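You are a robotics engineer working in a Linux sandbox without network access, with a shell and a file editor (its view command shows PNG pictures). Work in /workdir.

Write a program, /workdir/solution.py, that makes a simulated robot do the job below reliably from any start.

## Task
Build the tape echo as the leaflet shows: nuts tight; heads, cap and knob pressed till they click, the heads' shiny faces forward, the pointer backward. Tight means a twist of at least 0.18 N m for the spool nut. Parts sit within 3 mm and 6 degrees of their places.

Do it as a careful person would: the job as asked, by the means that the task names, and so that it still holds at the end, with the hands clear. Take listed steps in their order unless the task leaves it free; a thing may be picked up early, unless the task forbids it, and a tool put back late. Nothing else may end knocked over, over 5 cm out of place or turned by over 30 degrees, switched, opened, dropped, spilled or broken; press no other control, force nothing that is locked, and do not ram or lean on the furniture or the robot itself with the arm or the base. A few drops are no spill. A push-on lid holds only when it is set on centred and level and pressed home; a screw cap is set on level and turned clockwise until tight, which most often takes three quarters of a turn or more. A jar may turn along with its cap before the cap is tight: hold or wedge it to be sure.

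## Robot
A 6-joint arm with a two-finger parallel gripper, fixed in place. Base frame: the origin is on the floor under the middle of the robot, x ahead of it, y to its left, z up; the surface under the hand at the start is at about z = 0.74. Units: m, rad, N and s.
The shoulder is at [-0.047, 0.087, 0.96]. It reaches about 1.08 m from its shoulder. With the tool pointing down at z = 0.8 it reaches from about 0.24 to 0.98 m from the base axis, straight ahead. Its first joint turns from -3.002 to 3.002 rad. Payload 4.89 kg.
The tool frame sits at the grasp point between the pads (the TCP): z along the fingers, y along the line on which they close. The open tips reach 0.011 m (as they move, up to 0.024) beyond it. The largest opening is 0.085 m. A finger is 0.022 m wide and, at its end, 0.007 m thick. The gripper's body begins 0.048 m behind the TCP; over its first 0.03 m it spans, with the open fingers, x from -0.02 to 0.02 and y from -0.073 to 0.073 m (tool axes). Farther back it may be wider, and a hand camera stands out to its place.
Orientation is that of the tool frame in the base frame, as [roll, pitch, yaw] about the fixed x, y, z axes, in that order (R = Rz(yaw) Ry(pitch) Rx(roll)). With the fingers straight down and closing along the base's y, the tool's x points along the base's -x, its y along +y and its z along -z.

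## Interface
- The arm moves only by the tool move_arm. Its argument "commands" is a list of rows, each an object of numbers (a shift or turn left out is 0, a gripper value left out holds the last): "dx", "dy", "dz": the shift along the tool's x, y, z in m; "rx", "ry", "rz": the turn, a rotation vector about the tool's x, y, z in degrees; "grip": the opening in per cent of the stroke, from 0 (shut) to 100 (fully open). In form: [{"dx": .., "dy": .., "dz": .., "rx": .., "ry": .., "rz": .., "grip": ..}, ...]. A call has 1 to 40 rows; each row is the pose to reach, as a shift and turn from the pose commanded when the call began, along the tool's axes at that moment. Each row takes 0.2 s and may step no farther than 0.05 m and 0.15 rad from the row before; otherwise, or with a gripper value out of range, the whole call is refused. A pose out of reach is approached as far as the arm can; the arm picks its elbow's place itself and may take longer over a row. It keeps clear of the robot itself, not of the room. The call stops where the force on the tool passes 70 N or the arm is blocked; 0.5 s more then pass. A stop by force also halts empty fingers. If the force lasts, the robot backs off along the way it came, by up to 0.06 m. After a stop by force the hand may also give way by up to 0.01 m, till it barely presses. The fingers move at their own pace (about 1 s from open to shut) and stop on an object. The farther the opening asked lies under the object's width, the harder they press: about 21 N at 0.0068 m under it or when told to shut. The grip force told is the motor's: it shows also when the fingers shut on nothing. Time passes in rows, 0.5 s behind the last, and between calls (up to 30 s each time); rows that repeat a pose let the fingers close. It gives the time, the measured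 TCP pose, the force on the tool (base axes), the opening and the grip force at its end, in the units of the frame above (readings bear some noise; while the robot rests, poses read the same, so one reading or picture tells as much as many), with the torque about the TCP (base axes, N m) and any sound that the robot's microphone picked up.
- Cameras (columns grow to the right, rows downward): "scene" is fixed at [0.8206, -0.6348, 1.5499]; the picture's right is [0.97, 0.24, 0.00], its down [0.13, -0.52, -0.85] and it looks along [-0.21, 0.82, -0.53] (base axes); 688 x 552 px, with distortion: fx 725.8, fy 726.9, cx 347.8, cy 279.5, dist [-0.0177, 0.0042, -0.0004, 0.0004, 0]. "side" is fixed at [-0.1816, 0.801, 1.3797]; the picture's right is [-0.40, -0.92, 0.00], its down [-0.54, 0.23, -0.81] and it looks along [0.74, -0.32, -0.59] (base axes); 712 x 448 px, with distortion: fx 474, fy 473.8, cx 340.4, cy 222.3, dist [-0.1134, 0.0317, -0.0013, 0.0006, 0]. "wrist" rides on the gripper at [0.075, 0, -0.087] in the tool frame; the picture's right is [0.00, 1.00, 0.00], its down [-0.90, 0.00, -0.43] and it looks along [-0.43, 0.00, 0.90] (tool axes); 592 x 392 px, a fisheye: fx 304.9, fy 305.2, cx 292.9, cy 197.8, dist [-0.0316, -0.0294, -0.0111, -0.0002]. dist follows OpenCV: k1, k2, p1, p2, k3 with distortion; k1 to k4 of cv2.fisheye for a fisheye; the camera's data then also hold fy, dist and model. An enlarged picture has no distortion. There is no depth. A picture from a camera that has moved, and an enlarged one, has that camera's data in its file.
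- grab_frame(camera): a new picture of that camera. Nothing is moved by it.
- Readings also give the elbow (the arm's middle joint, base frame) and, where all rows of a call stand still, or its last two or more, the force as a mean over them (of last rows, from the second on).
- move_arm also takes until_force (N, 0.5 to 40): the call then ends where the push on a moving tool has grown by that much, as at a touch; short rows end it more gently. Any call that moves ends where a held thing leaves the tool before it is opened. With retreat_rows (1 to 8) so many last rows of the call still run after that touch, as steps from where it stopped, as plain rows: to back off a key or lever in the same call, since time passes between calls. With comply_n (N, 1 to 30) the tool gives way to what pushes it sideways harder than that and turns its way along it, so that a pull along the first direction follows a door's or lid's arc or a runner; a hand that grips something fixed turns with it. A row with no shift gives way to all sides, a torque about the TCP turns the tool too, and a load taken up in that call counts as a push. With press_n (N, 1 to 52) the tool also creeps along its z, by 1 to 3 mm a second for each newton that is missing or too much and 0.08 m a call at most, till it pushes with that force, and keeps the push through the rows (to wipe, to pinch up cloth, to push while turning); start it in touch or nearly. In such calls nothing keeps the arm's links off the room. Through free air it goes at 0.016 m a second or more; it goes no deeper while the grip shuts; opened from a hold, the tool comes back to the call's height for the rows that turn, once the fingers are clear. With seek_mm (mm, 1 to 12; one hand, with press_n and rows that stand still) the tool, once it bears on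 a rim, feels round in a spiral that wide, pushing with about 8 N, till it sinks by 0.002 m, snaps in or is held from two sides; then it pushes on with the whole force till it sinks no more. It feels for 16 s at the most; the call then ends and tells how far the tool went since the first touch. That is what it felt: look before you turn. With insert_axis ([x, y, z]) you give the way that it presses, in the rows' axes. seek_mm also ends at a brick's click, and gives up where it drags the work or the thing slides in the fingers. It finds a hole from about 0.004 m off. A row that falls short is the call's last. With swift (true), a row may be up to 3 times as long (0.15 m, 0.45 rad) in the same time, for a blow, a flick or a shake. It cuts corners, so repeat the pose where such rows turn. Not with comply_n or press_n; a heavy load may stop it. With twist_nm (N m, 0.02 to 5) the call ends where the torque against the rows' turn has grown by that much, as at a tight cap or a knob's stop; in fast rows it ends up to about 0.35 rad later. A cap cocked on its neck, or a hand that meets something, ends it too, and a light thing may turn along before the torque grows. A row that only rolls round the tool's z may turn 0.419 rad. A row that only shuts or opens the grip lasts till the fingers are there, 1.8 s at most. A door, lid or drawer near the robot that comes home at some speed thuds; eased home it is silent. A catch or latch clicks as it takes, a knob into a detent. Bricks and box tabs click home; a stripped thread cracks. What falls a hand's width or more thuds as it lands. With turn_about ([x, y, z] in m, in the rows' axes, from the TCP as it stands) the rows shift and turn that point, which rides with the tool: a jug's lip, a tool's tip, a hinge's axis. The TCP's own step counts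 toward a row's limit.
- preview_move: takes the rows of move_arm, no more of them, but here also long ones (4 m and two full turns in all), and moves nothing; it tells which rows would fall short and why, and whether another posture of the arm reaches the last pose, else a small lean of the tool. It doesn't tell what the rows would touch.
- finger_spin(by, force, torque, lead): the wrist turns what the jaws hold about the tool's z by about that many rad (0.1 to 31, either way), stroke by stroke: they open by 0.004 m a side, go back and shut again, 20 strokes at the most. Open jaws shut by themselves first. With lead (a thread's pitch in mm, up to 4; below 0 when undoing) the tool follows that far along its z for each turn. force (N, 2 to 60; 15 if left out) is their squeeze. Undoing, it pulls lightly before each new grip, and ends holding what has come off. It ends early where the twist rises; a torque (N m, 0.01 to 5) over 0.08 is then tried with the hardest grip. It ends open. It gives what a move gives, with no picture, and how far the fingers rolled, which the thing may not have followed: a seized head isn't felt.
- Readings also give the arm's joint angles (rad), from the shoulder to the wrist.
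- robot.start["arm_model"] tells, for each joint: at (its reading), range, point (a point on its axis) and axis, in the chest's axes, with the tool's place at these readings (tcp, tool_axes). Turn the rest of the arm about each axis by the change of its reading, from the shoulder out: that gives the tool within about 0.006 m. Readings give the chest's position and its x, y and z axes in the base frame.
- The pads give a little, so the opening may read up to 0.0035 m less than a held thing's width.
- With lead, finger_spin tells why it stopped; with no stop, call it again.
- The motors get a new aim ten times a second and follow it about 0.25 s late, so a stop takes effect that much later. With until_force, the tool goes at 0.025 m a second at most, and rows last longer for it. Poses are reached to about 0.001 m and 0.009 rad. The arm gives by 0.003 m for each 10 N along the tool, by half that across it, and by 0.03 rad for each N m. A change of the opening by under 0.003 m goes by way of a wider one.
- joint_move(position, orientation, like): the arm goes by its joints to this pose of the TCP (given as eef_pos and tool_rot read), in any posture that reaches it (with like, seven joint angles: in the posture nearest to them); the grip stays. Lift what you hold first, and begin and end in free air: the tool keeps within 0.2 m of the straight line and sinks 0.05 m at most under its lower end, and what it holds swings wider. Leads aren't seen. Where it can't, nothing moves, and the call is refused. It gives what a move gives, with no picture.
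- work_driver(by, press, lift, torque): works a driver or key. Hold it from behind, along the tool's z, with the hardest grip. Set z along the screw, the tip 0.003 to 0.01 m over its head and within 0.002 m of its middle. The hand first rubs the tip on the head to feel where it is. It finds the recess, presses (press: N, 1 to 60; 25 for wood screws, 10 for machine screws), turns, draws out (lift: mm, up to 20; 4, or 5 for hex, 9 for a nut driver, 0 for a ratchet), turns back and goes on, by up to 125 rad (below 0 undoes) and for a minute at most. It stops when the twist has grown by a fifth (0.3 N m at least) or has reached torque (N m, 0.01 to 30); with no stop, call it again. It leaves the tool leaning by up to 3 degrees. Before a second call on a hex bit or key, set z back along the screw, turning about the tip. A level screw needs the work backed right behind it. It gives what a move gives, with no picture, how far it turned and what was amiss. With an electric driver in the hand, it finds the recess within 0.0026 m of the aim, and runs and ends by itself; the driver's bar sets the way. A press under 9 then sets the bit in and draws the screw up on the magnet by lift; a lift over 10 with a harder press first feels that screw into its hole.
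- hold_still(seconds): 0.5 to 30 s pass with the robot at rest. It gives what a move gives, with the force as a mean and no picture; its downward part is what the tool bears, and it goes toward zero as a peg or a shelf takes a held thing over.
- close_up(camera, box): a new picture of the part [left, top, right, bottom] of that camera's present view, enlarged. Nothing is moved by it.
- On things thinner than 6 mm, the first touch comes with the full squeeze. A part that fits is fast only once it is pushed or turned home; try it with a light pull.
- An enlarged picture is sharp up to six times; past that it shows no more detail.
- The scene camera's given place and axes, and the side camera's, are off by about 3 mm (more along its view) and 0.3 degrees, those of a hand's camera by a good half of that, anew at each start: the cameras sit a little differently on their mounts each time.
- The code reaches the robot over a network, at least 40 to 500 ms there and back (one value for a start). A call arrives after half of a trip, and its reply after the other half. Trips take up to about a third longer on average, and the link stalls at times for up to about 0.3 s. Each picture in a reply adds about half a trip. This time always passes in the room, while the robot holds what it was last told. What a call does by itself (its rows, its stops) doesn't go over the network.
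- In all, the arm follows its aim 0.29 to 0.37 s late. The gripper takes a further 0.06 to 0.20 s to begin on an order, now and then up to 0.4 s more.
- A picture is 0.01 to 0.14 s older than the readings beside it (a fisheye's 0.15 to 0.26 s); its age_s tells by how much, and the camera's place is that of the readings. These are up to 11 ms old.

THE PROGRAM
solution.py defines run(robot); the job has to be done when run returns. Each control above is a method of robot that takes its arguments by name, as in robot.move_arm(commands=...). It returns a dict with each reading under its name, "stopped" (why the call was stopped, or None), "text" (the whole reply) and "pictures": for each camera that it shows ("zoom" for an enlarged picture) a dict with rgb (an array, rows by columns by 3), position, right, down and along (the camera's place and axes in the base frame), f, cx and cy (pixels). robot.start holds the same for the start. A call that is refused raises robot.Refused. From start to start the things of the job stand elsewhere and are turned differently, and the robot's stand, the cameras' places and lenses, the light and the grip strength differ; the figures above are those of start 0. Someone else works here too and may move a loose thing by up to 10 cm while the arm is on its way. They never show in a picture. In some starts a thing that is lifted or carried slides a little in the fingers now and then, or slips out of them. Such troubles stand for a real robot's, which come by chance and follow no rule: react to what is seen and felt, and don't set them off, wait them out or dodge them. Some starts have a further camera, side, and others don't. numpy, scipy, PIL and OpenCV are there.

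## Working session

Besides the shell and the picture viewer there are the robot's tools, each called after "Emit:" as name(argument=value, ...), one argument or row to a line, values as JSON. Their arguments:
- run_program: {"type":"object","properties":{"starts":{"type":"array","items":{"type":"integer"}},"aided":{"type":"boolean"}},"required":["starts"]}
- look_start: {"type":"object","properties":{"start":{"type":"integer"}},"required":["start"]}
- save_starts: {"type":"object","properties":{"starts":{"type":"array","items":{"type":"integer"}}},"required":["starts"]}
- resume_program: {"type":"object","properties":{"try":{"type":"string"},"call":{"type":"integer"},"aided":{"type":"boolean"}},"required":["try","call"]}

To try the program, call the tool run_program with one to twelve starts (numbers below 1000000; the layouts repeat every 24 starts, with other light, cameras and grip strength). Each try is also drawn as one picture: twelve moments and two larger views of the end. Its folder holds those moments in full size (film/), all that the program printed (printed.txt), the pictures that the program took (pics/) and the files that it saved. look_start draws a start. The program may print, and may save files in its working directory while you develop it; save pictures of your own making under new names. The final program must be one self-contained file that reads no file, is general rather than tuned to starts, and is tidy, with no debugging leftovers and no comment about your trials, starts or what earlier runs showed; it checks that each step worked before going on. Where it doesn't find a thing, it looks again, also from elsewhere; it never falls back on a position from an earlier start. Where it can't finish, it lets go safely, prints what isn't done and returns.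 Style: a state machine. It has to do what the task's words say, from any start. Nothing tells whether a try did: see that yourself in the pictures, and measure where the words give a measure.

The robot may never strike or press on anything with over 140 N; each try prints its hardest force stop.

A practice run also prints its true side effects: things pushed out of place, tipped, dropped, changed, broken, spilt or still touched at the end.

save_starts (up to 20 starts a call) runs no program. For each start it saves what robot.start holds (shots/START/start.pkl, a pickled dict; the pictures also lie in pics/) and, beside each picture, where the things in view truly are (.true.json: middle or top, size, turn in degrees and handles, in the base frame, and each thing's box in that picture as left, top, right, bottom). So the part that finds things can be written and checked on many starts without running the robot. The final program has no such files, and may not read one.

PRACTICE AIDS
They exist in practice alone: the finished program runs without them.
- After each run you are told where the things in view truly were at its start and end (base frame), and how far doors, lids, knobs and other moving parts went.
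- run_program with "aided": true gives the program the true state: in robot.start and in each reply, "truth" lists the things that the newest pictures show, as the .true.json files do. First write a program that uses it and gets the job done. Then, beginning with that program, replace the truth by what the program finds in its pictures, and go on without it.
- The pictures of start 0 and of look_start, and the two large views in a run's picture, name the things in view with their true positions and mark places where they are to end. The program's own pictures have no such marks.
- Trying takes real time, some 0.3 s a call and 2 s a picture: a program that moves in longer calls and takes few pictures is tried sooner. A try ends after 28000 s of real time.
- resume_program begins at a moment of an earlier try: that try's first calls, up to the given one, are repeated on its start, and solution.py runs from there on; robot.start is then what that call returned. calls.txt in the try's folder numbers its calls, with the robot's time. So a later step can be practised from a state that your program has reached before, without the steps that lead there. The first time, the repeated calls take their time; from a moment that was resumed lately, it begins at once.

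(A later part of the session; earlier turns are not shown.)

View /tmp/p.png

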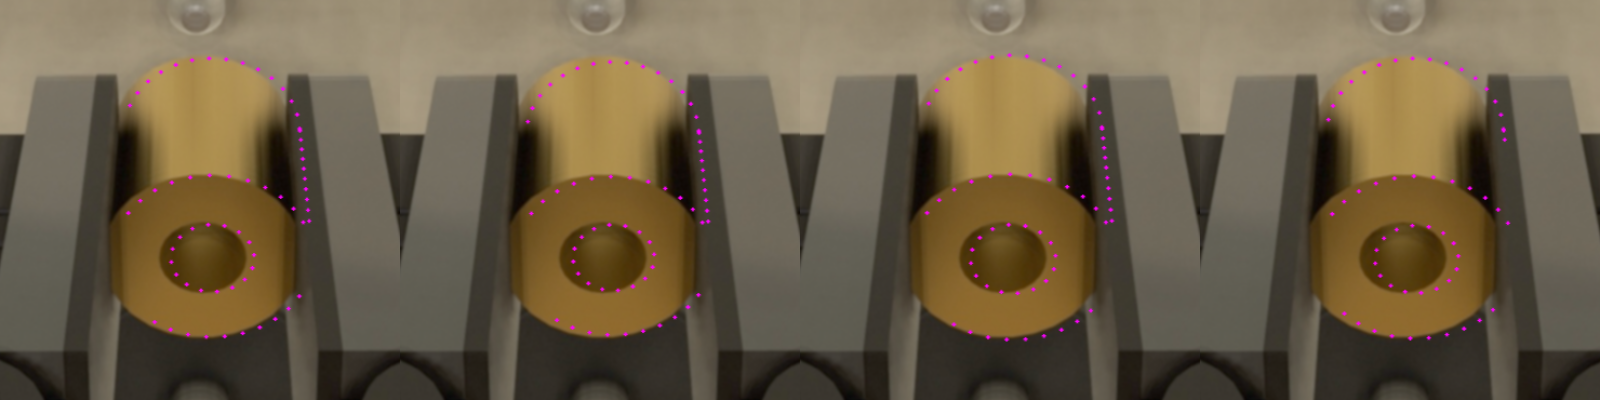

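```bash
cd /workdir; wc -l src/*.py; ls dev; cat /tmp/sub.py; cat src/45_search.py
```

```text
    88 src/00_head.py
   109 src/10_shapes.py
   168 src/20_vision.py
    61 src/30_bench.py
   157 src/40_parts.py
   312 src/45_search.py
   215 src/50_arm.py
    93 src/60_world.py
   200 src/65_grasps.py
   511 src/70_job.py
  1914 total
audit.py
base.py
build.sh
cal0.npy
cal0.py
close_test.py
cover_test.py
data.py
decks.pkl
decks.py
det.py
draw.py
drop_test.py
drops.py
exp.py
grab_test.py
hand_data.py
hand_test.py
hdr.py
hooks.py
inspect_test.py
kin.py
layouts.py
letters.pkl
lib.py
lodged_test.py
meas.py
meas2.py
meas3.py
mock.py
mont.py
old_collect.py
phys.py
pics.py
plan1.py
plan_test.py
play.pkl
reco.pkl
replay.py
story.py
survey_test.py
two.sh
vis0.py
why.py
def sub(f,a,b):
    s=open(f).read(); assert s.count(a)==1,(f,a,s.count(a)); open(f,'w').write(s.replace(a,b))
def between(f,a,b,new):
    s=open(f).read(); i=s.index(a); j=s.index(b,i); open(f,'w').write(s[:i]+new+s[j:])


# ---------------------------------------------------------------- finding parts in pictures

REACHES = np.array([2.2, 1.5, 1.0, 0.7]) * MM
LEVEL, FREE = np.array([0, 0, 20, 200, 200, 0]), np.full(6, 0.3)
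BELIEVED, SEEN = 0.33, 0.3
SEATED = 1.8 * MM
# By how many mm rounded edges make a part in the hand look farther away than it is.
LOOKS_FARTHER = {ERASE: 2.5, RECORD: 2.5, PLAY: 2.5, COVER: 3, CAP: 2.5, KNOB: 2}


class Part:
    """A part in some pose, weighed against views.

    `score` is the share of its edges and colours that they bear out; `weight`, which also grows with
    the length of these edges, decides between rival accounts of the same spot.
    """

    def __init__(self, kind, pose, views=(), lie=Lie.FLAT):
        self.kind, self.pose, self.lie, self.score, self.weight = kind, pose, lie, 0.0, 0.0
        if views:
            skin, matches, facing = pose(kind.skin), [], 0
            for view in views:
                seen = kind.faces(pose.local(view.camera.p))
                matches.extend(likeness(view.colours(skin), kind.palette[kind.paint])[seen & view.shows(skin)])
                facing += seen.sum()
            distance = np.mean([norm(view.camera.p - pose.p) for view in views])
            slack, slant = 0.2 * MM + 0.0015 * distance, kind.slant(pose.R, np.eye(3))
            share, length = support(kind.shape, pose, views, slack)
            if slant > 45 * DEG:  # any straight edge of the bench has the flanks of a lying part, but not its ends
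                share *= min(1, 0.3 + np.mean([evenness(kind.shape, pose, view, slack) for view in views]))
            self.score = share * np.sum(matches) / np.sqrt((len(matches) + 1) * (facing + 1))
            self.weight = self.score * length ** 0.25 * (0.8 if lie is Lie.LODGED else 1 if slant < 2 * DEG else 0.93)

    def middle(self):
        return self.pose(self.kind.shape.middle)

    def covers(self, points, margin):
        return self.kind.shape.distance(self.pose.local(points)).min() < margin

    def overlaps(self, other):
        apart = norm(self.middle() - other.middle())
        return apart < self.kind.shape.radius + other.kind.shape.radius and (
            apart < 12 * MM or any(a.covers(b.pose(b.kind.hull), -2.5 * MM) for a, b in ((self, other), (other, self))))


def spots(view, deck):
    """Places round the deck where the picture has edges in all directions, each as (strength, point)."""
    scale = view.scale(view.on_level(view.size / 2, deck.p[2] + BOARD_Z * MM))
    shrink = min(1.0, 1 / (MM * scale))
    tone = cv2.resize(view.tone, None, fx=shrink, fy=shrink, interpolation=cv2.INTER_AREA)
    dy, dx = np.gradient(cv2.GaussianBlur(tone, (0, 0), 0.7), axis=(0, 1))
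    energy = dot(dx, dx) + dot(dy, dy) + 0.06 ** 2
    xx, xy, yy = (cv2.GaussianBlur(dot(a, b) / energy, (0, 0), 9) for a, b in ((dx, dx), (dx, dy), (dy, dy)))
    strength = (xx + yy) / 2 - np.hypot((xx - yy) / 2, xy)
    rows, columns = np.nonzero((strength == ndimage.maximum_filter(strength, 11)) & (strength > 0.045))
    pixels = (np.c_[columns, rows] + 0.5) / shrink
    points = view.on_level(pixels, deck.p[2] + (BOARD_Z + 4) * MM)
    over_deck = floor_under(deck, view.on_level(pixels, deck.p[2] + 10 * MM)) > deck.p[2] - MM
    good = on_bench(deck, points, 8 * MM) & view.shows(points, 8) & ~over_deck
    return list(zip((strength[rows, columns] * (1 - view.rim(points) ** 2 / 2))[good], points[good]))


def bumps(views, deck, point, size, known):
    """Places round a point where something unknown of about a size stands up, each as (strength, point).

    Flat marks look the same from two sides; a body doesn't.
    """
    ticks = np.arange(-170, 171) * MM
    grid = point + np.stack(np.meshgrid(ticks, ticks, 0), -1)[:, :, 0]
    grid[..., 2] = floor_under(deck, grid)
    for shape, pose in views[0].screens + views[0].props:
        top = grid * (1, 1, 0) + pose(shape.corners)[:, 2].max() * UP
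        on_top = (shape.distance(pose.local(top)) < MM) & (top[..., 2] > grid[..., 2])
        grid[on_top] = top[on_top]
    seen = np.ptp([ndimage.minimum_filter(grid[..., 2], 9), ndimage.maximum_filter(grid[..., 2], 9)], axis=0) < MM
    for view in views:
        seen &= view.shows(grid + MM * UP)
        for part in known:
            over, eye = part.pose.local(grid + 3.5 * MM * UP), part.pose.local(view.camera.p)
            seen &= ~part.kind.shape.blocks(over, eye, -3 * MM)
    change = (views[0].colours(grid) - views[1].colours(grid)) * seen[..., None]
    sheen = cv2.GaussianBlur(change, (0, 0), 12) / (cv2.GaussianBlur(seen * 1.0, (0, 0), 12)[..., None] + 1e-3)
    relief = ndimage.grey_opening(norm(change - sheen) * seen, 3)
    strength = cv2.GaussianBlur(relief ** 2 / (relief ** 2 + 0.25 ** 2), (0, 0), 0.6 * size / MM)
    peaks = (strength == ndimage.maximum_filter(strength, 11)) & (strength > 0.03) & on_bench(deck, grid, 0)
    return sorted(zip(strength[peaks], grid[peaks] + 10 * MM * UP), key=lambda bump: -bump[0])


def match(kind, view, point, rotations):
    """Slides the kind's outline and colours over the picture round a point, for each of the rotations.

    Gives for each rotation its best weight and where the part's middle then seems to be.
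    """
    cell, body, shift = kind.shape.radius / 14, 15, 13
    way = point - view.camera.p
    frame = swing(view.camera.R[:, 2], unit(way)) @ view.camera.R
    axes = frame[:, :2]
    size = 2 * (body + shift) + 1
    ticks = (np.arange(2 * size) + 0.5 - size) * cell / 2
    grid = point + np.stack(np.meshgrid(ticks, ticks), -1) @ axes.T
    tone, colours = (cv2.resize(image.astype(np.float32), (size, size), interpolation=cv2.INTER_AREA)
                     for image in (view.sample(view.tone, view.project(grid)), view.colours(grid)))
    dy, dx = np.gradient(cv2.GaussianBlur(tone, (0, 0), 0.6), axis=(0, 1))
    slopes = np.array([norm(dy * np.cos(a) - dx * np.sin(a)) for a in np.arange(8) * np.pi / 8])
    slopes = np.maximum(slopes - np.roll(slopes, 4, 0), 0)
    maps = np.concatenate([slopes / (slopes + 0.05), likeness(colours, kind.palette[:, None, None])])
    maps = np.where(view.shows(grid[::2, ::2]), maps, 0.35).astype(np.float32)
    windows = sliding_window_view(maps, (2 * shift + 1,) * 2, (1, 2)).reshape(-1, (2 * shift + 1) ** 2)

    eyes = kind.shape.middle - way @ rotations
    turned = rotations.swapaxes(1, 2) @ frame

    def slide(points, layers, seen):
        x, y, z = np.moveaxis((points - kind.shape.middle) @ turned, -1, 0)
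        columns, rows = np.clip(np.rint([x, y] / (cell + cell * z / norm(way))).astype(int) + body, 0, 2 * body)
        cells = (layers * (2 * body + 1) + rows) * (2 * body + 1) + columns
        template = sparse.csr_matrix((np.ones(seen.sum(), np.float32), (np.nonzero(seen)[0], cells[seen])),
                                     (len(rotations), len(windows)))
        return template @ windows / (seen.sum(1)[:, None] + 1)

    points, tangents, seen = kind.shape.outline(eyes)
    scores = slide(points, np.rint(heading(tangents @ turned) * 8 / np.pi).astype(int) % 8, seen)
    scores *= slide(kind.skin[::3], 8 + kind.paint[::3], kind.faces(eyes, 3))
    rows, columns = np.divmod(scores.argmax(1), 2 * shift + 1)
    return (scores.max(1) * (seen.sum(1) * kind.shape.step) ** 0.25,
            point + (np.c_[columns, rows] - shift) * cell @ axes.T)


def footing(kind, deck, pose):
    """The points of a part nearest to the board and to the table, with the normals and the gaps there."""
    hull = deck.local(pose(kind.hull))
    points = [hull[[level.distance(hull).argmin()]] for level in LEVELS]
    return (deck(np.vstack(points)),
            np.vstack([level.normals(point) for level, point in zip(LEVELS, points)]) @ deck.R.T,
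            np.hstack([level.distance(point) for level, point in zip(LEVELS, points)]))


def standing(kind, R, eye, through, deck, lie):
    """The poses in which a part, turned by R and seen with its middle in one direction, rests on something."""
    hull = (kind.hull - kind.shape.middle) @ R.T
    low = hull[:, 2].min()
    feet, poses = hull[hull[:, 2] < low + 2.5 * MM], []
    for level in deck.p[2] + np.array([0, BOARD_Z, TABLE_Z]) * MM:
        middle = eye + (through - eye) * (level - low - eye[2]) / (through - eye)[2]
        pose = Pose(middle - R @ kind.shape.middle, R)
        borne = feet[np.abs(floor_under(deck, middle + feet) - level) < MM]
        if not len(borne) or not on_bench(deck, middle + hull[::5], -2 * MM).all():
            continue
        if lie is Lie.LEANING:
            astride = R[2, 2] > 0.999 and len(borne) < len(feet) and not poses
            fitting = astride or np.abs(footing(kind, deck, pose)[2]).max() < 7 * MM
        else:
            balanced = (borne @ np.transpose(circle(1, 0))).max(0).min() > -4 * MM
            fitting = balanced and BENCH.distance(deck.local(middle + hull)).min() > -5 * MM
        poses += [pose] if fitting else []
    return poses


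def lodged(kind, R, views, through):
    """The pose of a part that is turned by about R, with its distance in the first view taken from the others."""
    pose = fit(kind.shape, Pose(through - R @ kind.shape.middle, R), views[:1], rough_reaches(kind).repeat(2), FREE)
    ray = unit(pose(kind.shape.middle) - views[0].camera.p)
    poses = [pose.moved(depth * MM * ray) for depth in range(-70, 71, 2)]
    poses = [pose for pose in poses if abs(views[0].gap(pose(kind.hull[::7]))) < 8 * MM]
    return sorted(poses, key=lambda pose: -Part(kind, pose, views[1:]).score)[:1]


def rough_reaches(kind):
    return np.sqrt(kind.shape.radius * MM) * np.array([0.9, 0.6])


def refit(kind, pose, views, deck, lie):
    """Fits a kind from a rough pose to the views that show it best; gives the outcome and its twin."""
    views = sorted(views, key=lambda view: view.rim(pose(kind.shape.middle)))[:5]
    seen = np.array([view.shows(pose(kind.hull[::20])).mean() for view in views])
    views = [view for view, share in zip(views, seen) if share > max(0.4, 0.8 * seen.max())][:3]
    if not views:
        return []
    reaches = np.r_[rough_reaches(kind), REACHES]
    slowly = reaches.repeat((1, 2, 3, 2, 1, 1))
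    if lie is Lie.LEANING:
        pose = fit(kind.shape, pose, views, slowly, FREE, contacts=functools.partial(footing, kind, deck))
        borne = np.abs(footing(kind, deck, pose)[2]).max() < 3 * MM
    elif lie is Lie.LODGED and len(views) > 1:
        pose = fit(kind.shape, pose, views, slowly, FREE)
        borne = -5.5 * MM < views[0].gap(pose(kind.hull)) < 3 * MM
    else:
        pose, borne = fit(kind.shape, pose, views, reaches, LEVEL), True
    return [Part(kind, pose @ way, views, lie) for way in (Pose(), kind.twin) if way and borne]


def accounts(kind, views, point, deck, lie):
    """Yields lists of fitted parts of a kind that may lie at a point in the first view, the likeliest first."""
    rotations = kind.rotations[lie]
    weights, middles = match(kind, views[0], point, rotations)
    weights *= np.where(rotations[:, 2, 2] > 0.999, 1, 0.85)
    least, left = max(0.15, 0.65 * weights.max()), 3 + (lie is not Lie.FLAT) if kind.round else 5
    for best in np.argsort(-weights)[:100 if lie is not Lie.LODGED else None]:
        if weights[best] < least or not left:
            continue
        R, middle = rotations[best], middles[best]
        if lie is Lie.LODGED:
            poses = lodged(kind, R, views, middle)
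        else:
            poses = standing(kind, R, views[0].camera.p, middle, deck, lie)
        if poses or lie is Lie.LODGED:
            left -= 1
            weights[kind.slant(rotations, R) < (14 if lie is Lie.LEANING else 35) * DEG] = 0
            yield [part for pose in poses for part in refit(kind, pose, views, deck, lie)]


def recognise(kinds, views, point, deck, enough, anyhow=False):
    """Accounts of what lies at a point in the first view, the best first.

    Unless a flat pose has `enough` of a score, leaning ones are tried at the board's edges. With `anyhow` and
    several views, all others are tried as long as none convinces.
    """
    ticks = np.arange(-12, 13) * MM
    colours = views[0].colours(point + np.stack(np.meshgrid(ticks, ticks, 0), -1)[:, :, 0])
    kinds = [kind for kind in kinds if (likeness(colours, kind.palette[0]) > 0.7).mean() > 0.08]
    around = floor_under(deck, point + np.array(circle(50, 0)) * MM) - deck.p[2]
    at_edge = around.min() < (BOARD_Z - 1) * MM < around.max()
    found = []
    for lie, possible, needless in zip(Lie, (True, at_edge, anyhow and len(views) > 1), (1, enough, 0.62)):
        if not possible or any(part.score > needless for part in found):
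            continue
        sources = [accounts(kind, views, point, deck, lie) for kind in kinds]
        firsts = [next(source, []) for source in sources]
        found += sum(firsts, [])
        least = 0.7 * max([0.2] + [part.weight for part in found])
        for source, first in zip(sources, firsts):
            if len(kinds) == 1 or any(part.weight > least for part in first):
                found += sum(source, [])
    return sorted(found, key=lambda part: -part.weight)


def find_parts(wanted, views, deck, known):
    """The parts of the wanted kinds (a list with repeats) round the deck, other than the known ones."""
    seeds = sorted(((strength, point, view) for view in views for strength, point in spots(view, deck)),
                   key=lambda seed: -seed[0])
    found, chosen, tried = [], [], []
    for _, point, view in seeds:
        sure = [part for part in chosen if part.score > 0.5]
        if len(sure) == len(wanted):
            break
        ray = point + np.linspace(-0.03, 0.03, 13)[:, None] * unit(point - view.camera.p)
        explained = any(part.covers(ray, 2 * MM) for part in [*sure, *known])
        if explained or sum(norm(point - other) < 12 * MM for other in tried) > 1:
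            continue
        tried.append(point)
        found += recognise(dict.fromkeys(wanted), [view] + [v for v in views if v is not view], point, deck, 0.55)
        chosen, left = [], list(wanted)
        for part in sorted(found, key=lambda part: -part.weight):
            if part.score > BELIEVED and part.kind in left and not any(map(part.overlaps, [*chosen, *known])):
                chosen.append(part)
                left.remove(part.kind)
    return chosen


def find_strays(kind, views, deck, point, known):
    """What may be a part of a kind that lies anywhere and anyhow in two views of a point, the likeliest first."""
    strays = {}
    for strength, place in bumps(views, deck, point, kind.shape.radius, known)[:5]:
        found = [part for order in (views, views[::-1]) for part in recognise([kind], order, place, deck, 0.7, True)
                 if part.score > 0.25 and not any(map(part.overlaps, [*known, *strays]))]
        if found:
            strays[max(found, key=lambda part: part.weight)] = strength
    return sorted(strays, key=lambda part: -part.weight * strays[part] ** 0.5)


def in_hand(kind, tool, hold, view):
    """A held part as a view shows it; `hold` is where it lay in the tool's frame, before it may have slid.

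    One picture tells the distance only roughly, so a small shift across the fingers counts by half.
    """
    pose = tool @ hold
    middle = pose(kind.shape.middle)
    ray = unit(middle - view.camera.p)
    stiff = np.array([0.1, 5, 0.1, 100, 3, 0.3 if kind is KNOB else 100])

    def settled(shift, pitch):
        R = turn(pitch * DEG * tool.R[:, 1]) @ pose.R
        start = Pose(middle + shift * MM - R @ kind.shape.middle, R)
        return Part(kind, fit(kind.shape, start, [view], np.r_[3 * MM, REACHES], stiff, tool.R), [view])

    kept = max((settled(depth * ray, 0) for depth in (0, 3)), key=lambda part: part.score)
    slid = max((settled(tool.R @ (x, 0, z), pitch) for x, z, pitch in
                itertools.product((-5, -1, 3), (-3, 1, 5, 9), (-14, 0, 14))), key=lambda part: part.score)
    best = slid if slid.score > 1.15 * kept.score else kept
    shift = (best.middle() - middle - LOOKS_FARTHER.get(kind, 1) * MM * ray) @ tool.R
    shift -= np.clip(shift[0] / 2, -MM, MM) * (ray @ tool.R) / (ray @ tool.R[:, 0])
    best.pose = best.pose.moved(middle + tool.R @ (shift * (1, 0, 1)) - best.middle())
    return best


def on_post(seat, deck, views):
    """The seat's part as views show it on its post, at any height and either way up."""
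    kind, home = seat.kind, deck @ seat.place
    upside_down = Pose(2 * kind.shape.middle * UP, FLIPPED) if seat.screws else None
    starts = [home.moved(rise * UP) @ way for rise in np.arange(0, seat.entry + 3 * MM, 3 * MM)
              for way in (Pose(), kind.twin, upside_down) if way]
    stiff = np.array([40, 40, 0.3, 60, 60, 0.3])
    return max((Part(kind, fit(kind.shape, start, views, np.r_[3 * MM, REACHES], stiff), views) for start in starts),
               key=lambda part: part.score)


def sits(part, home, slack):
    """Tells whether a part is seen to stand as in its home pose, at most `slack` higher."""
    return (part.score >= SEEN and abs((part.middle() - home(part.kind.shape.middle))[2]) < slack
            and part.kind.angle(part.pose.R, home.R) < 4 * DEG)
```

```bash
cd /workdir; cat src/70_job.py
```

```text
# ---------------------------------------------------------------- the job

# Looks at the deck's marks from all sides: (x, y) in mm, radius, distance and side.
DECK_LOOKS = [((-40, -30), 0.11, 0.27, (-0.7, 0, 1)), ((-40, -55), 0.06, 0.17, (-0.4, -0.4, 1)),
              ((-18, -50), 0.10, 0.25, (0, -1, 1)), ((0, -55), 0.06, 0.17, (0.5, -0.2, 1)),
              ((20, -30), 0.13, 0.30, (0.5, 0.1, 1))]
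ROUND_THE_DECK = [(210, -40), (220, 110), (390, 120), (390, -40), (340, -190), (170, -190), (0, -180),
                  (-170, -190), (-340, -190), (-370, -40), (-370, 120), (-220, 110), (-210, -40)]
ELSEWHERE = [(-60, 0), (60, 0), *((x, -300) for x in range(-510, 511, 170)),
             *((x, y) for x in (-520, 520) for y in (-140, 0, 140))]
# For each round of a search, the two sides from which a place is seen.
SEARCH_SIDES = [((0.35, -0.1, 1), (-0.35, -0.1, 1)), ((0, -0.8, 1), (0, 0.3, 1)), ((0.7, -0.5, 1), (-0.7, -0.5, 1))]
HOVER, PUSHED_HOME = 45 * MM, 2.5 * MM
NUT_WIDTH, THREAD_PITCH, THREAD_LENGTH = 26 * MM, 1.0 * MM, 7 * MM
# In N m: a nut has come down; it is tight with a good margin; it is tight if the pads slip before that.
SNUG_TWIST, TIGHT_TWISTS = 0.12, (0.35, 0.26, 0.22, 0.2)

State = enum.Enum("State", "FIND_DECK SURVEY CHOOSE SEARCH INSPECT PICK SET_DOWN CARRY INSERT SCREW PUSH CHECK "
                           "REVIEW RECOVER LET_GO END")
# How often a state may come up for one part before the job is given up.
MOST_VISITS = dict.fromkeys(State, 25) | dict.fromkeys((State.CHOOSE, State.SEARCH, State.INSPECT), 150)


class Halted(Exception):
    """A move through free air was cut short, there is no way for it, or the part has left the hand."""


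class Job:
    """The state machine. Each state is the method of its name and returns the next state."""

    def __init__(self, robot):
        self.robot, self.arm, self.world = robot, Arm(robot), None
        self.mount, self.white = Pose(), np.zeros(3)
        self.todo, self.unreviewed, self.fitted = list(SEATS), list(SEATS), {}
        self.visits = collections.Counter()
        self.seat = self.part = self.grasp = self.hold = self.seated = self.last_seen = self.unsearched = None
        self.failed, self.rejected, self.strays = [], [], []
        self.fast = self.felt = False

    def run(self):
        state = State.FIND_DECK
        while state is not State.END:
            self.visits[self.seat, state] += 1
            if self.visits[self.seat, state] > MOST_VISITS[state]:
                state = State.LET_GO
            try:
                state = getattr(self, state.name.lower())()
            except (Halted, ValueError, self.robot.Refused):
                state = State.END if state is State.LET_GO else State.RECOVER
        for seat in self.todo:
            print("Not done:", seat.name)

    # ------------------------------------------------------------ moving and looking

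    def balls(self, opening=FULL_OPENING):
        """The hand and what it holds."""
        balls = hand_balls(min(self.arm.gap, opening))
        if self.hold is None:
            return balls
        points = self.hold(self.part.kind.shape.points[::4])
        return np.vstack([balls, np.c_[points, np.zeros(len(points))]])

    def travel(self, goals, opening=None):
        """Goes to the first of the tool poses to which a way leads; gives its number, or None."""
        carried = None if self.hold is None else self.part
        for number, goal in enumerate(itertools.islice(goals, 10)):
            way = self.world.route(self.arm.aim, goal, self.balls(opening or FULL_OPENING), carried)
            if way:
                self.insist(self.arm.follow(way, opening, rest=3))
                return number
        return None

    def withdraw(self, distance=STANDOFF, **options):
        """Takes the hand straight up or back along its fingers, whichever leaves more room."""
        aim, carried = self.arm.aim, None if self.hold is None else self.part
        ways = [unit(share * UP - (1 - share) * aim.R[:, 2]) for share in (1, 0.5, 0)]
        steps = np.linspace(0.1, 1, 10)[:, None] * distance
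        rooms = [self.world.clearance(aim.p + steps * way, np.tile(aim.R, (len(steps), 1, 1)), self.balls(), carried)
                 for way in ways]
        best = np.argmax([min(room.min(), 3 * MM) + 0.01 * np.minimum(room, 3 * MM).mean() for room in rooms])
        self.insist(self.arm.move(aim.moved(distance * ways[best]), 0.01, **options))

    def picture(self, point, radius, subject=None):
        """A view from where the camera is; all that is known to stand in its way is left out, but the subject."""
        view = View(self.arm.close_up(point, radius), self.mount, self.white)
        view.screens = [*self.world.fixtures()[:3], (finger_shape(self.arm.gap), self.arm.pose),
                        *((part.kind.shape, part.pose) for part in self.world.fitted if part is not subject)]
        view.props = [(part.kind.shape, part.pose) for part in self.world.loose]
        return view

    def look(self, point, radius, distance, side, subject=None):
        """A list with the view of a point from a side (in the deck's frame); empty if the arm can't get there."""
        world = self.world
        goals = world.viewpoints(point, distance, world.deck.R @ side, self.arm.joints(), hand_balls(FULL_OPENING))
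        return [] if self.travel(goals, FULL_OPENING) is None else [self.picture(point, radius, subject)]

    def far_views(self):
        """Yields whole pictures of the fixed cameras, then of the hand's camera as it turns on the spot."""
        def whole(camera):
            height, width = self.robot.start["pictures"][camera]["rgb"].shape[:2]
            return View(self.robot.close_up(camera=camera, box=[0, 0, width - 1, height - 1])["pictures"]["zoom"])

        yield from map(whole, [camera for camera in self.robot.start["pictures"] if camera != "wrist"])
        kinematics = self.arm.kinematics
        for R in attitude(np.arange(0, 360, 45) * DEG, 30 * DEG):
            if kinematics.allows(kinematics.solve(self.arm.aim.p, R)):
                self.arm.follow(kinematics.sweep(self.arm.aim, Pose(self.arm.aim.p, R)), rest=3)
                yield whole("wrist")

    def search_plan(self):
        """Yields places and sides to see them from: where the part was last seen, the whole bench, and all anew."""
        points = np.array([self.last_seen] + [self.world.at(*place, 0) for place in ROUND_THE_DECK + ELSEWHERE])
        points[:, 2] = floor_under(self.world.deck, points)
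        for sides in SEARCH_SIDES:
            yield from ((points[i], sides) for i in np.argsort(norm((points - points[0])[:, :2])))
            self.rejected = []

    def missing(self, kind):
        """Tells whether fewer loose parts of a kind are known than are still needed."""
        return sum(part.kind is kind for part in self.world.loose) < sum(seat.kind is kind for seat in self.todo)

    def known(self):
        """The parts whose places are known, and what has twice been mistaken for one."""
        decoys = [part for part in self.rejected if sum(map(part.overlaps, self.rejected)) > 1]
        return self.world.loose + self.world.fitted + decoys

    def take_stock(self, views):
        """Adds the parts in the views that aren't known to lie there to the loose ones."""
        for part in find_parts([seat.kind for seat in self.todo], views, self.world.deck, self.known()):
            if self.missing(part.kind) or part.score > 0.5:
                self.world.loose.append(part)

    def measure_hold(self):
        """Brings the hold up to date with a picture and tells whether it is about what it was."""
        kind, tool, old = self.part.kind, self.arm.pose, self.hold
        view = self.picture(tool(old(kind.shape.middle)), kind.shape.radius + 14 * MM)
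        seen = in_hand(kind, tool, old, view)
        if seen.score > 0.2:
            self.hold = tool.inverse() @ seen.pose
        return norm(self.hold.p - old.p) < 3 * MM and kind.slant(self.hold.R, old.R) < 4 * DEG

    def holding(self):
        return self.hold is not None and self.arm.gap > min(9 * MM, self.grasp.width / 2)

    def insist(self, condition=True):
        """Halts unless the condition holds and the part, if one was taken, is still in the hand."""
        if not condition or (self.hold is not None and not self.holding()):
            raise Halted

    def release(self, gap):
        self.arm.relax()
        self.part.pose, self.part.lie, self.hold = self.arm.pose @ self.hold, Lie.FLAT, None
        self.arm.grip(self.grasp.width + 2 * gap)

    def forget(self, place):
        """Drops the part in hand from the list of loose ones; it was last seen at a place."""
        self.world.loose = [part for part in self.world.loose if part is not self.part]
        self.last_seen = place

    def pass_over(self):
        """Leaves the part that can't be taken, to look for another of its kind."""
        self.forget(self.part.middle())
        self.rejected += [self.part] * 2
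        return State.CHOOSE

    def make_room(self):
        """Turns to a loose part that lies close to the one that the hand can't get at."""
        part = self.part
        near = [other for other in self.world.loose
                if other is not part and part.covers(other.pose(other.kind.hull), 60 * MM)]
        if not near or part.kind is not self.seat.kind:
            return self.pass_over()
        self.part = min(near, key=lambda other: norm(other.middle() - part.middle()))
        return State.INSPECT

    def rise(self):
        """The height of the held part over its seat."""
        middle = self.part.kind.shape.middle
        return (self.arm.pose(self.hold(middle)) - self.seated(middle))[2]

    def over_seat(self, height, gap):
        """Upright tool poses on the seat's axis with the finger tips at a height over it, the roomiest first."""
        world = self.world
        R = world.deck.R @ attitude(np.arange(0, 360, 10) * DEG, 0.0)
        p = np.tile(world.deck(self.seat.place.p) + (height + tip_depth(gap)) * UP, (len(R), 1))
        room = world.clearance(p, R, hand_balls(gap, 2 * MM))
        effort = np.abs(world.kinematics.solve(p, R) - self.arm.joints()).max(-1)
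        return [Pose(p[i], R[i]) for i in np.argsort(0.1 * effort - 100 * np.minimum(room, 6 * MM)) if room[i] > -0.5]

    # ------------------------------------------------------------ the states

    def find_deck(self):
        """Finds the deck, and from its marks the true place and the colours of the hand's camera."""
        deck = next(filter(None, map(find_deck, self.far_views())), None)
        if deck is None:
            return State.LET_GO
        world = self.world = World(self.arm.kinematics, deck)
        views = self.look(world.at(-10, -10, 0), 0.16, 0.36, (0, -0.3, 1))
        world.deck = next(filter(None, map(find_deck, views)), deck)
        for place, radius, distance, side in DECK_LOOKS:
            views += self.look(world.at(*place, 0), radius, distance, side)
        if len(views) < 3:
            return State.FIND_DECK
        for view in views:
            view.screens = view.screens[3:]
        reaches = np.array([5, 4, 3, 2, 1.2, 0.8, 0.6, 0.5]) * MM
        world.deck, mount = calibrate(DECK_MARKS, world.deck, self.mount, views, reaches)
        if support(DECK_MARKS, world.deck, views, 0.8 * MM)[0] < 0.3:
            return State.FIND_DECK
        plate = np.array([world.at(x, y, 0) for x in range(-120, 121, 8) for y in range(-80, 81, 8)])
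        self.white = np.median(np.vstack([view.colours(plate)[view.shows(plate)] for view in views]), 0)
        self.mount, self.last_seen = mount, world.deck.p
        return State.SURVEY

    def survey(self):
        """Looks all round the deck for the parts."""
        points = [self.world.at(*place, BOARD_Z) for place in ROUND_THE_DECK]
        self.take_stock([view for point in points for view in self.look(point, 0.135, 0.36, UP)])
        return State.CHOOSE

    def choose(self):
        """Takes up the leaflet's next step."""
        if not self.todo:
            return State.REVIEW
        if self.seat is not self.todo[0]:
            self.seat, self.failed, self.rejected = self.todo[0], [], []
        if self.missing(self.seat.kind):
            return State.SEARCH
        self.part = max((part for part in self.world.loose if part.kind is self.seat.kind), key=lambda part: part.score)
        return State.INSPECT

    def search(self):
        """Goes on with the search for a missing part, or begins one."""
        world, kind = self.world, self.seat.kind
        self.unsearched = self.unsearched or self.search_plan()
        while not self.strays:
            point, sides = next(self.unsearched, (None, None))
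            if point is None:
                return State.LET_GO
            views = [view for side in sides for view in self.look(point, 0.135, 0.34, side)]
            known = self.known()
            self.take_stock(views)
            self.strays = [part for part in world.loose if part.kind is kind and part not in known]
            world.loose = [part for part in world.loose if part not in self.strays]
            if len(views) > 1:
                self.strays += find_strays(kind, views, world.deck, point, self.known() + self.strays)
        self.part = self.strays.pop(0)
        world.loose.append(self.part)
        return State.INSPECT

    def inspect(self):
        """Looks closely whether the part is what it seemed, from more sides as long as it isn't clear how it lies."""
        part, kind, deck = self.part, self.part.kind, self.world.deck
        first = heading(deck.local(self.world.kinematics.base) - deck.local(part.pose.p))
        views, found, best = [], [part], None
        for angle, slope in ((0, 0.55), (2.1, 0.9), (-2.1, 0.9)):
            side = (slope * np.cos(first + angle), slope * np.sin(first + angle), 1)
            views = self.look(part.middle(), kind.shape.radius + 22 * MM, 0.19, side) + views
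            if not views:
                continue
            found = [fresh for old in found[:2] for fresh in refit(kind, old.pose, views, deck, old.lie)]
            found += recognise([kind], views, (best or part).middle(), deck, 0.8, anyhow=True)
            found.sort(key=lambda other: -other.weight)
            best = next(iter(found), None)
            if best is None or best.score < 0.15:
                break
            rival = max([0] + [other.weight for other in found if kind.angle(other.pose.R, best.pose.R) > 20 * DEG
                               or norm(other.middle() - best.middle()) > 6 * MM])
            plain = best.score > 0.6 and kind.slant(best.pose.R, np.eye(3)) < 3 * DEG and kind is not COVER
            if best.score > 0.5 and best.weight > 1.08 * rival and (plain or len(views) > 1):
                break
        kinds = [other for other in dict.fromkeys(seat.kind for seat in self.todo) if other is not kind]
        lost = best is None or best.score < BELIEVED or any(
            other.weight > best.weight and other.overlaps(best)
            for other in recognise(kinds, views, best.middle(), deck, best.score))
        if lost:
            self.forget(part.middle())
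            self.rejected.append(part)
        else:
            part.pose, part.lie = best.pose, best.lie
        self.take_stock([self.picture(part.middle(), 0.1)])
        return State.CHOOSE if lost else State.PICK

    def pick(self):
        """Comes to the part, makes sure that it is still there, and takes it."""
        arm, world, part, kind = self.arm, self.world, self.part, self.part.kind
        seat = self.seat if kind is self.seat.kind else None
        choices = (itertools.islice(grasps(world, part, seat, arm.joints(), self.failed, askew), 12)
                   for askew in (len(self.failed) % 6 > 2, len(self.failed) % 6 < 3))
        for grasp in itertools.chain.from_iterable(choices):
            if self.travel([backed(grasp.tool)], grasp.opening) is not None:
                break
        else:
            return self.make_room()
        view = self.picture(part.middle(), kind.shape.radius + 18 * MM)
        fresh = refit(kind, part.pose, [view], world.deck, Lie.FLAT)
        if view.shows(part.pose(kind.hull[::20])).mean() > 0.5 and not (fresh and fresh[0].score > 0.2):
            return State.INSPECT
        shift = (fresh[0].middle() - part.middle()) * (1, 1, 0) if fresh else np.zeros(3)
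        part.pose, goal = part.pose.moved(shift), grasp.tool.moved(shift)
        if norm(shift) > 2.5 * MM:
            return State.PICK
        arm.settle(backed(goal), 0.9 * MM)
        if arm.follow(straight(arm.aim, backed(goal, 12 * MM), 5 * MM) + straight(backed(goal, 12 * MM), goal, 3 * MM),
                      until_force=7):
            arm.settle(goal, 1.2 * MM)
        arm.relax()
        miss = goal.local(arm.pose.p)
        if norm(miss) < 3.5 * MM:
            arm.grip(0)
            if grasp.narrowest < arm.gap < grasp.opening - 2.5 * MM:
                self.grasp, self.hold = grasp, grasp.hold.moved(-miss * (1, 0, 1))
                self.unsearched, self.strays, self.failed, self.felt = None, [], [], False
                self.withdraw()
                return State.CARRY if grasp.direct else State.SET_DOWN
            arm.grip(grasp.opening)
        self.failed.append(grasp)
        arm.move(backed(goal), 0.01)
        return State.INSPECT if len(self.failed) % 6 else self.pass_over()

    def set_down(self):
        """Sets the held part down on a free spot: upright, or else where the hand can go on turning it."""
        arm, world, part = self.arm, self.world, self.part
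        places = resting_places(world, part, self.hold, self.grasp.width, arm.joints())
        if places and part.kind.slant(places[0].R @ self.hold.R, np.eye(3)) > 60 * DEG:
            handy = (place for place in places[:150:5]
                     if any(grasps(world, Part(part.kind, place @ self.hold), None, arm.joints(), [], False)))
            places = [*itertools.islice(handy, 1), *places]
        number = self.travel(place.moved(25 * MM * UP) for place in places)
        self.insist(number is not None)
        if not self.measure_hold() and self.visits[self.seat, State.SET_DOWN] % 2:
            return State.SET_DOWN
        place = places[number]
        hull = place(self.hold(part.kind.hull))
        place = place.moved((floor_under(world.deck, hull) - hull[:, 2]).max() * UP)
        arm.move(place.moved(-3 * MM * UP), 2 * MM, until_force=5)
        self.insist()
        if arm.pose.p[2] > place.p[2] + 7 * MM:
            world.loose.append(Part(part.kind, place @ self.hold))
            self.withdraw()
            return State.SET_DOWN
        self.release(6 * MM)
        arm.move(backed(arm.aim), 0.01)
        return State.INSPECT if part.kind is self.seat.kind else State.CHOOSE

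    def carry(self):
        """Brings the part over its post and sees how it lies in the fingers."""
        poses = seatings(self.world, self.seat, self.part, self.hold, self.grasp.width, self.arm.joints())
        lift = (HOVER - self.seat.place.p[2]) * UP
        steep = abs(self.hold.R[2, 2]) < np.cos(20 * DEG) or self.visits[self.seat, State.CARRY] % 4 == 0
        number = None if steep else self.travel((pose @ self.hold.inverse()).moved(lift) for pose in poses)
        if number is None:
            return State.SET_DOWN
        self.seated = poses[number]
        return State.INSERT if self.measure_hold() else State.CARRY

    def insert(self):
        """Lowers the part over its post, feeling for the hole if it must, and presses it home."""
        arm, seat = self.arm, self.seat
        goal = self.seated @ self.hold.inverse()
        above = goal.moved((seat.entry + 4 * MM) * UP)
        arm.heard, smooth = "", True

        def is_down():
            return "snap" in arm.heard or self.rise() < (seat.entry - 3 * MM if seat.screws else 3 * MM)

        if arm.move(above, 5 * MM, until_force=7):
            arm.settle(above, np.array([0.5, 0.5, 1.5]) * MM)
        for _ in range(3):
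            arm.move(goal.moved(-3 * MM * UP), 2 * MM, until_force=8)
            self.insist()
            if is_down():
                break
            smooth = False
            arm.press(10, seek_mm=4, insert_axis=(-UP @ arm.aim.R).tolist())
            goal = Pose((*arm.pose.p[:2], goal.p[2]), goal.R)
        if not smooth:
            arm.follow([], rest=2)
            self.measure_hold()
        if not is_down():
            self.withdraw(seat.entry + 12 * MM - self.rise())
            return State.CARRY
        for force in (14, 22):
            if seat.clicks and "snap" not in arm.heard:
                arm.press(force)
        self.fast = not (seat.clicks or seat.screws) or "snap" in arm.heard
        self.release(4 * MM)
        self.forget(self.part.middle())
        if seat.screws:
            return State.SCREW
        self.withdraw(opening=FULL_OPENING, rest=3)
        return State.CHECK

    def screw(self):
        """Runs the nut down stroke by stroke, and turns it slowly on until it resists as a tight one does."""
        arm, home = self.arm, self.world.deck(self.seat.place.p)
        rise = min(THREAD_LENGTH, (self.part.middle() - home - NUT.shape.middle)[2])
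        lowest, wide = home + (4 * MM + tip_depth(NUT_WIDTH)) * UP, NUT_WIDTH + 8 * MM

        def take(wrist):
            arm.grip(wide)
            arm.roll(wrist - arm.joints()[5])
            arm.settle(Pose(lowest + max(rise, 0) * UP, arm.aim.R), np.array([0.8, 0.8, 1.5]) * MM)
            arm.grip(0)
            return abs(arm.gap - NUT_WIDTH) < 3.5 * MM

        def resists(twist):
            return take(-1.5) and not arm.roll(1.5, 0.04, twist_nm=float(max(twist - arm.torque[2], SNUG_TWIST)))

        if norm(arm.aim.p - lowest) > 30 * MM:
            self.insist(self.travel(self.over_seat(45 * MM, wide), wide) is not None)
        arm.move(Pose(lowest + rise * UP, swing(arm.aim.R[:, 2], -UP) @ arm.aim.R), 3 * MM, until_force=7)
        self.fast = False
        for _ in range(12):
            if self.fast or not take(-2.9):
                break
            self.fast = not arm.roll(5.8, twist_nm=SNUG_TWIST) and any(map(resists, TIGHT_TWISTS))
            rise -= THREAD_PITCH * 5.8 / (2 * np.pi)
        arm.grip(wide)
        self.withdraw(opening=FULL_OPENING, rest=3)
        return State.CHECK

    def push(self):
        """Pushes the part down with the finger tips, astride its post, and feels whether it is down."""
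        arm, seat = self.arm, self.seat
        gap = 0.0 if seat.clicks else min(2 * seat.kind.shape.bounds[1][1] - 6 * MM, 14 * MM)
        poses = self.over_seat(seat.kind.shape.bounds[1][2], gap)
        number = self.travel((pose.moved((seat.entry + 15 * MM) * UP) for pose in poses), gap + 1e-6)
        self.insist(number is not None)
        arm.move(poses[number].moved(-3 * MM * UP), 2 * MM, until_force=8)
        arm.press(35 if seat.clicks else 12)
        self.fast = self.felt = abs(arm.pose.p[2] - poses[number].p[2]) < PUSHED_HOME
        self.withdraw(opening=FULL_OPENING, rest=3)
        return State.CHECK

    def check(self):
        """Looks whether the part sits in its place, from other sides too if it seems not to."""
        world, seat, kind = self.world, self.seat, self.seat.kind
        home = world.deck @ seat.place
        middle, radius = home(kind.shape.middle), kind.shape.radius + 20 * MM
        slack = seat.entry if self.felt else 2 * SEATED if seat.screws else SEATED
        views = [self.picture(middle, radius)]
        for side in ((0.5, -0.6, 1), (-0.5, -0.6, 1), None):
            seen = on_post(seat, world.deck, views)
            if sits(seen, home, slack) or side is None:
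                break
            views += self.look(middle, radius, 0.19, side)
        if sits(seen, home, slack) and self.fast:
            self.fitted[seat] = Part(kind, home)
            self.todo.remove(seat)
            world.fitted = list(self.fitted.values())
            world.loose = [part for part in world.loose if any(part.kind is other.kind for other in self.todo)]
            return State.CHOOSE
        self.part, self.last_seen = seen, middle
        if seen.score < SEEN:
            return State.CHOOSE
        remedy = State.SCREW if seat.screws else State.PUSH
        if sits(seen, home, seat.entry - 2 * MM) and self.visits[seat, remedy] < 3:
            return remedy
        world.loose.append(seen)
        return State.PICK

    def review(self):
        """Takes the hand clear of the deck and looks from there whether all that is in sight is still on it."""
        world = self.world
        self.look(world.at(0, 0, 10), 0.16, 0.32, (0, -0.3, 1))
        while self.unreviewed:
            seat = self.unreviewed.pop(0)
            part = self.fitted[seat]
            view = self.picture(part.middle(), seat.kind.shape.radius + 20 * MM, part)
            in_sight = view.shows(part.pose(seat.kind.hull)).mean() > 0.8
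            if in_sight and on_post(seat, world.deck, [view]).score < SEEN:
                world.fitted.remove(self.fitted.pop(seat))
                self.seat, self.todo, self.fast, self.felt = seat, [seat], True, False
                return State.CHECK
        return State.END

    def recover(self):
        """Gets the hand free after a stop, and sees whether it has lost its part."""
        arm, world, seat = self.arm, self.world, self.seat
        arm.follow([], rest=2)
        if self.last_seen is None:
            return State.FIND_DECK
        dropped = self.hold is not None and not self.holding()
        if dropped:
            self.forget(arm.pose(self.hold.p))
            self.hold, self.fast = None, not (seat.clicks or seat.screws)
            arm.grip(self.grasp.width + 4 * MM)
        if world.clearance(arm.aim.p[None], arm.aim.R[None], self.balls())[0] < 0.02:
            self.withdraw(0.03, until_force=15)
        if self.hold is not None:
            return State.CARRY if self.grasp.direct else State.SET_DOWN
        if seat is None:
            return State.SURVEY
        over_post = norm((self.last_seen - world.deck(seat.place.p))[:2]) < 30 * MM
        return State.CHECK if over_post and seat in self.todo else State.CHOOSE

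    def let_go(self):
        """Gives up: stands down what the hand holds, and takes the hand away."""
        for _ in range(3):
            if self.holding():
                self.set_down()
        if self.world is not None:
            self.travel([self.world.raised(self.arm.aim, 0.2, 0.05)])
        return State.END


def run(robot):
    Job(robot).run()
```

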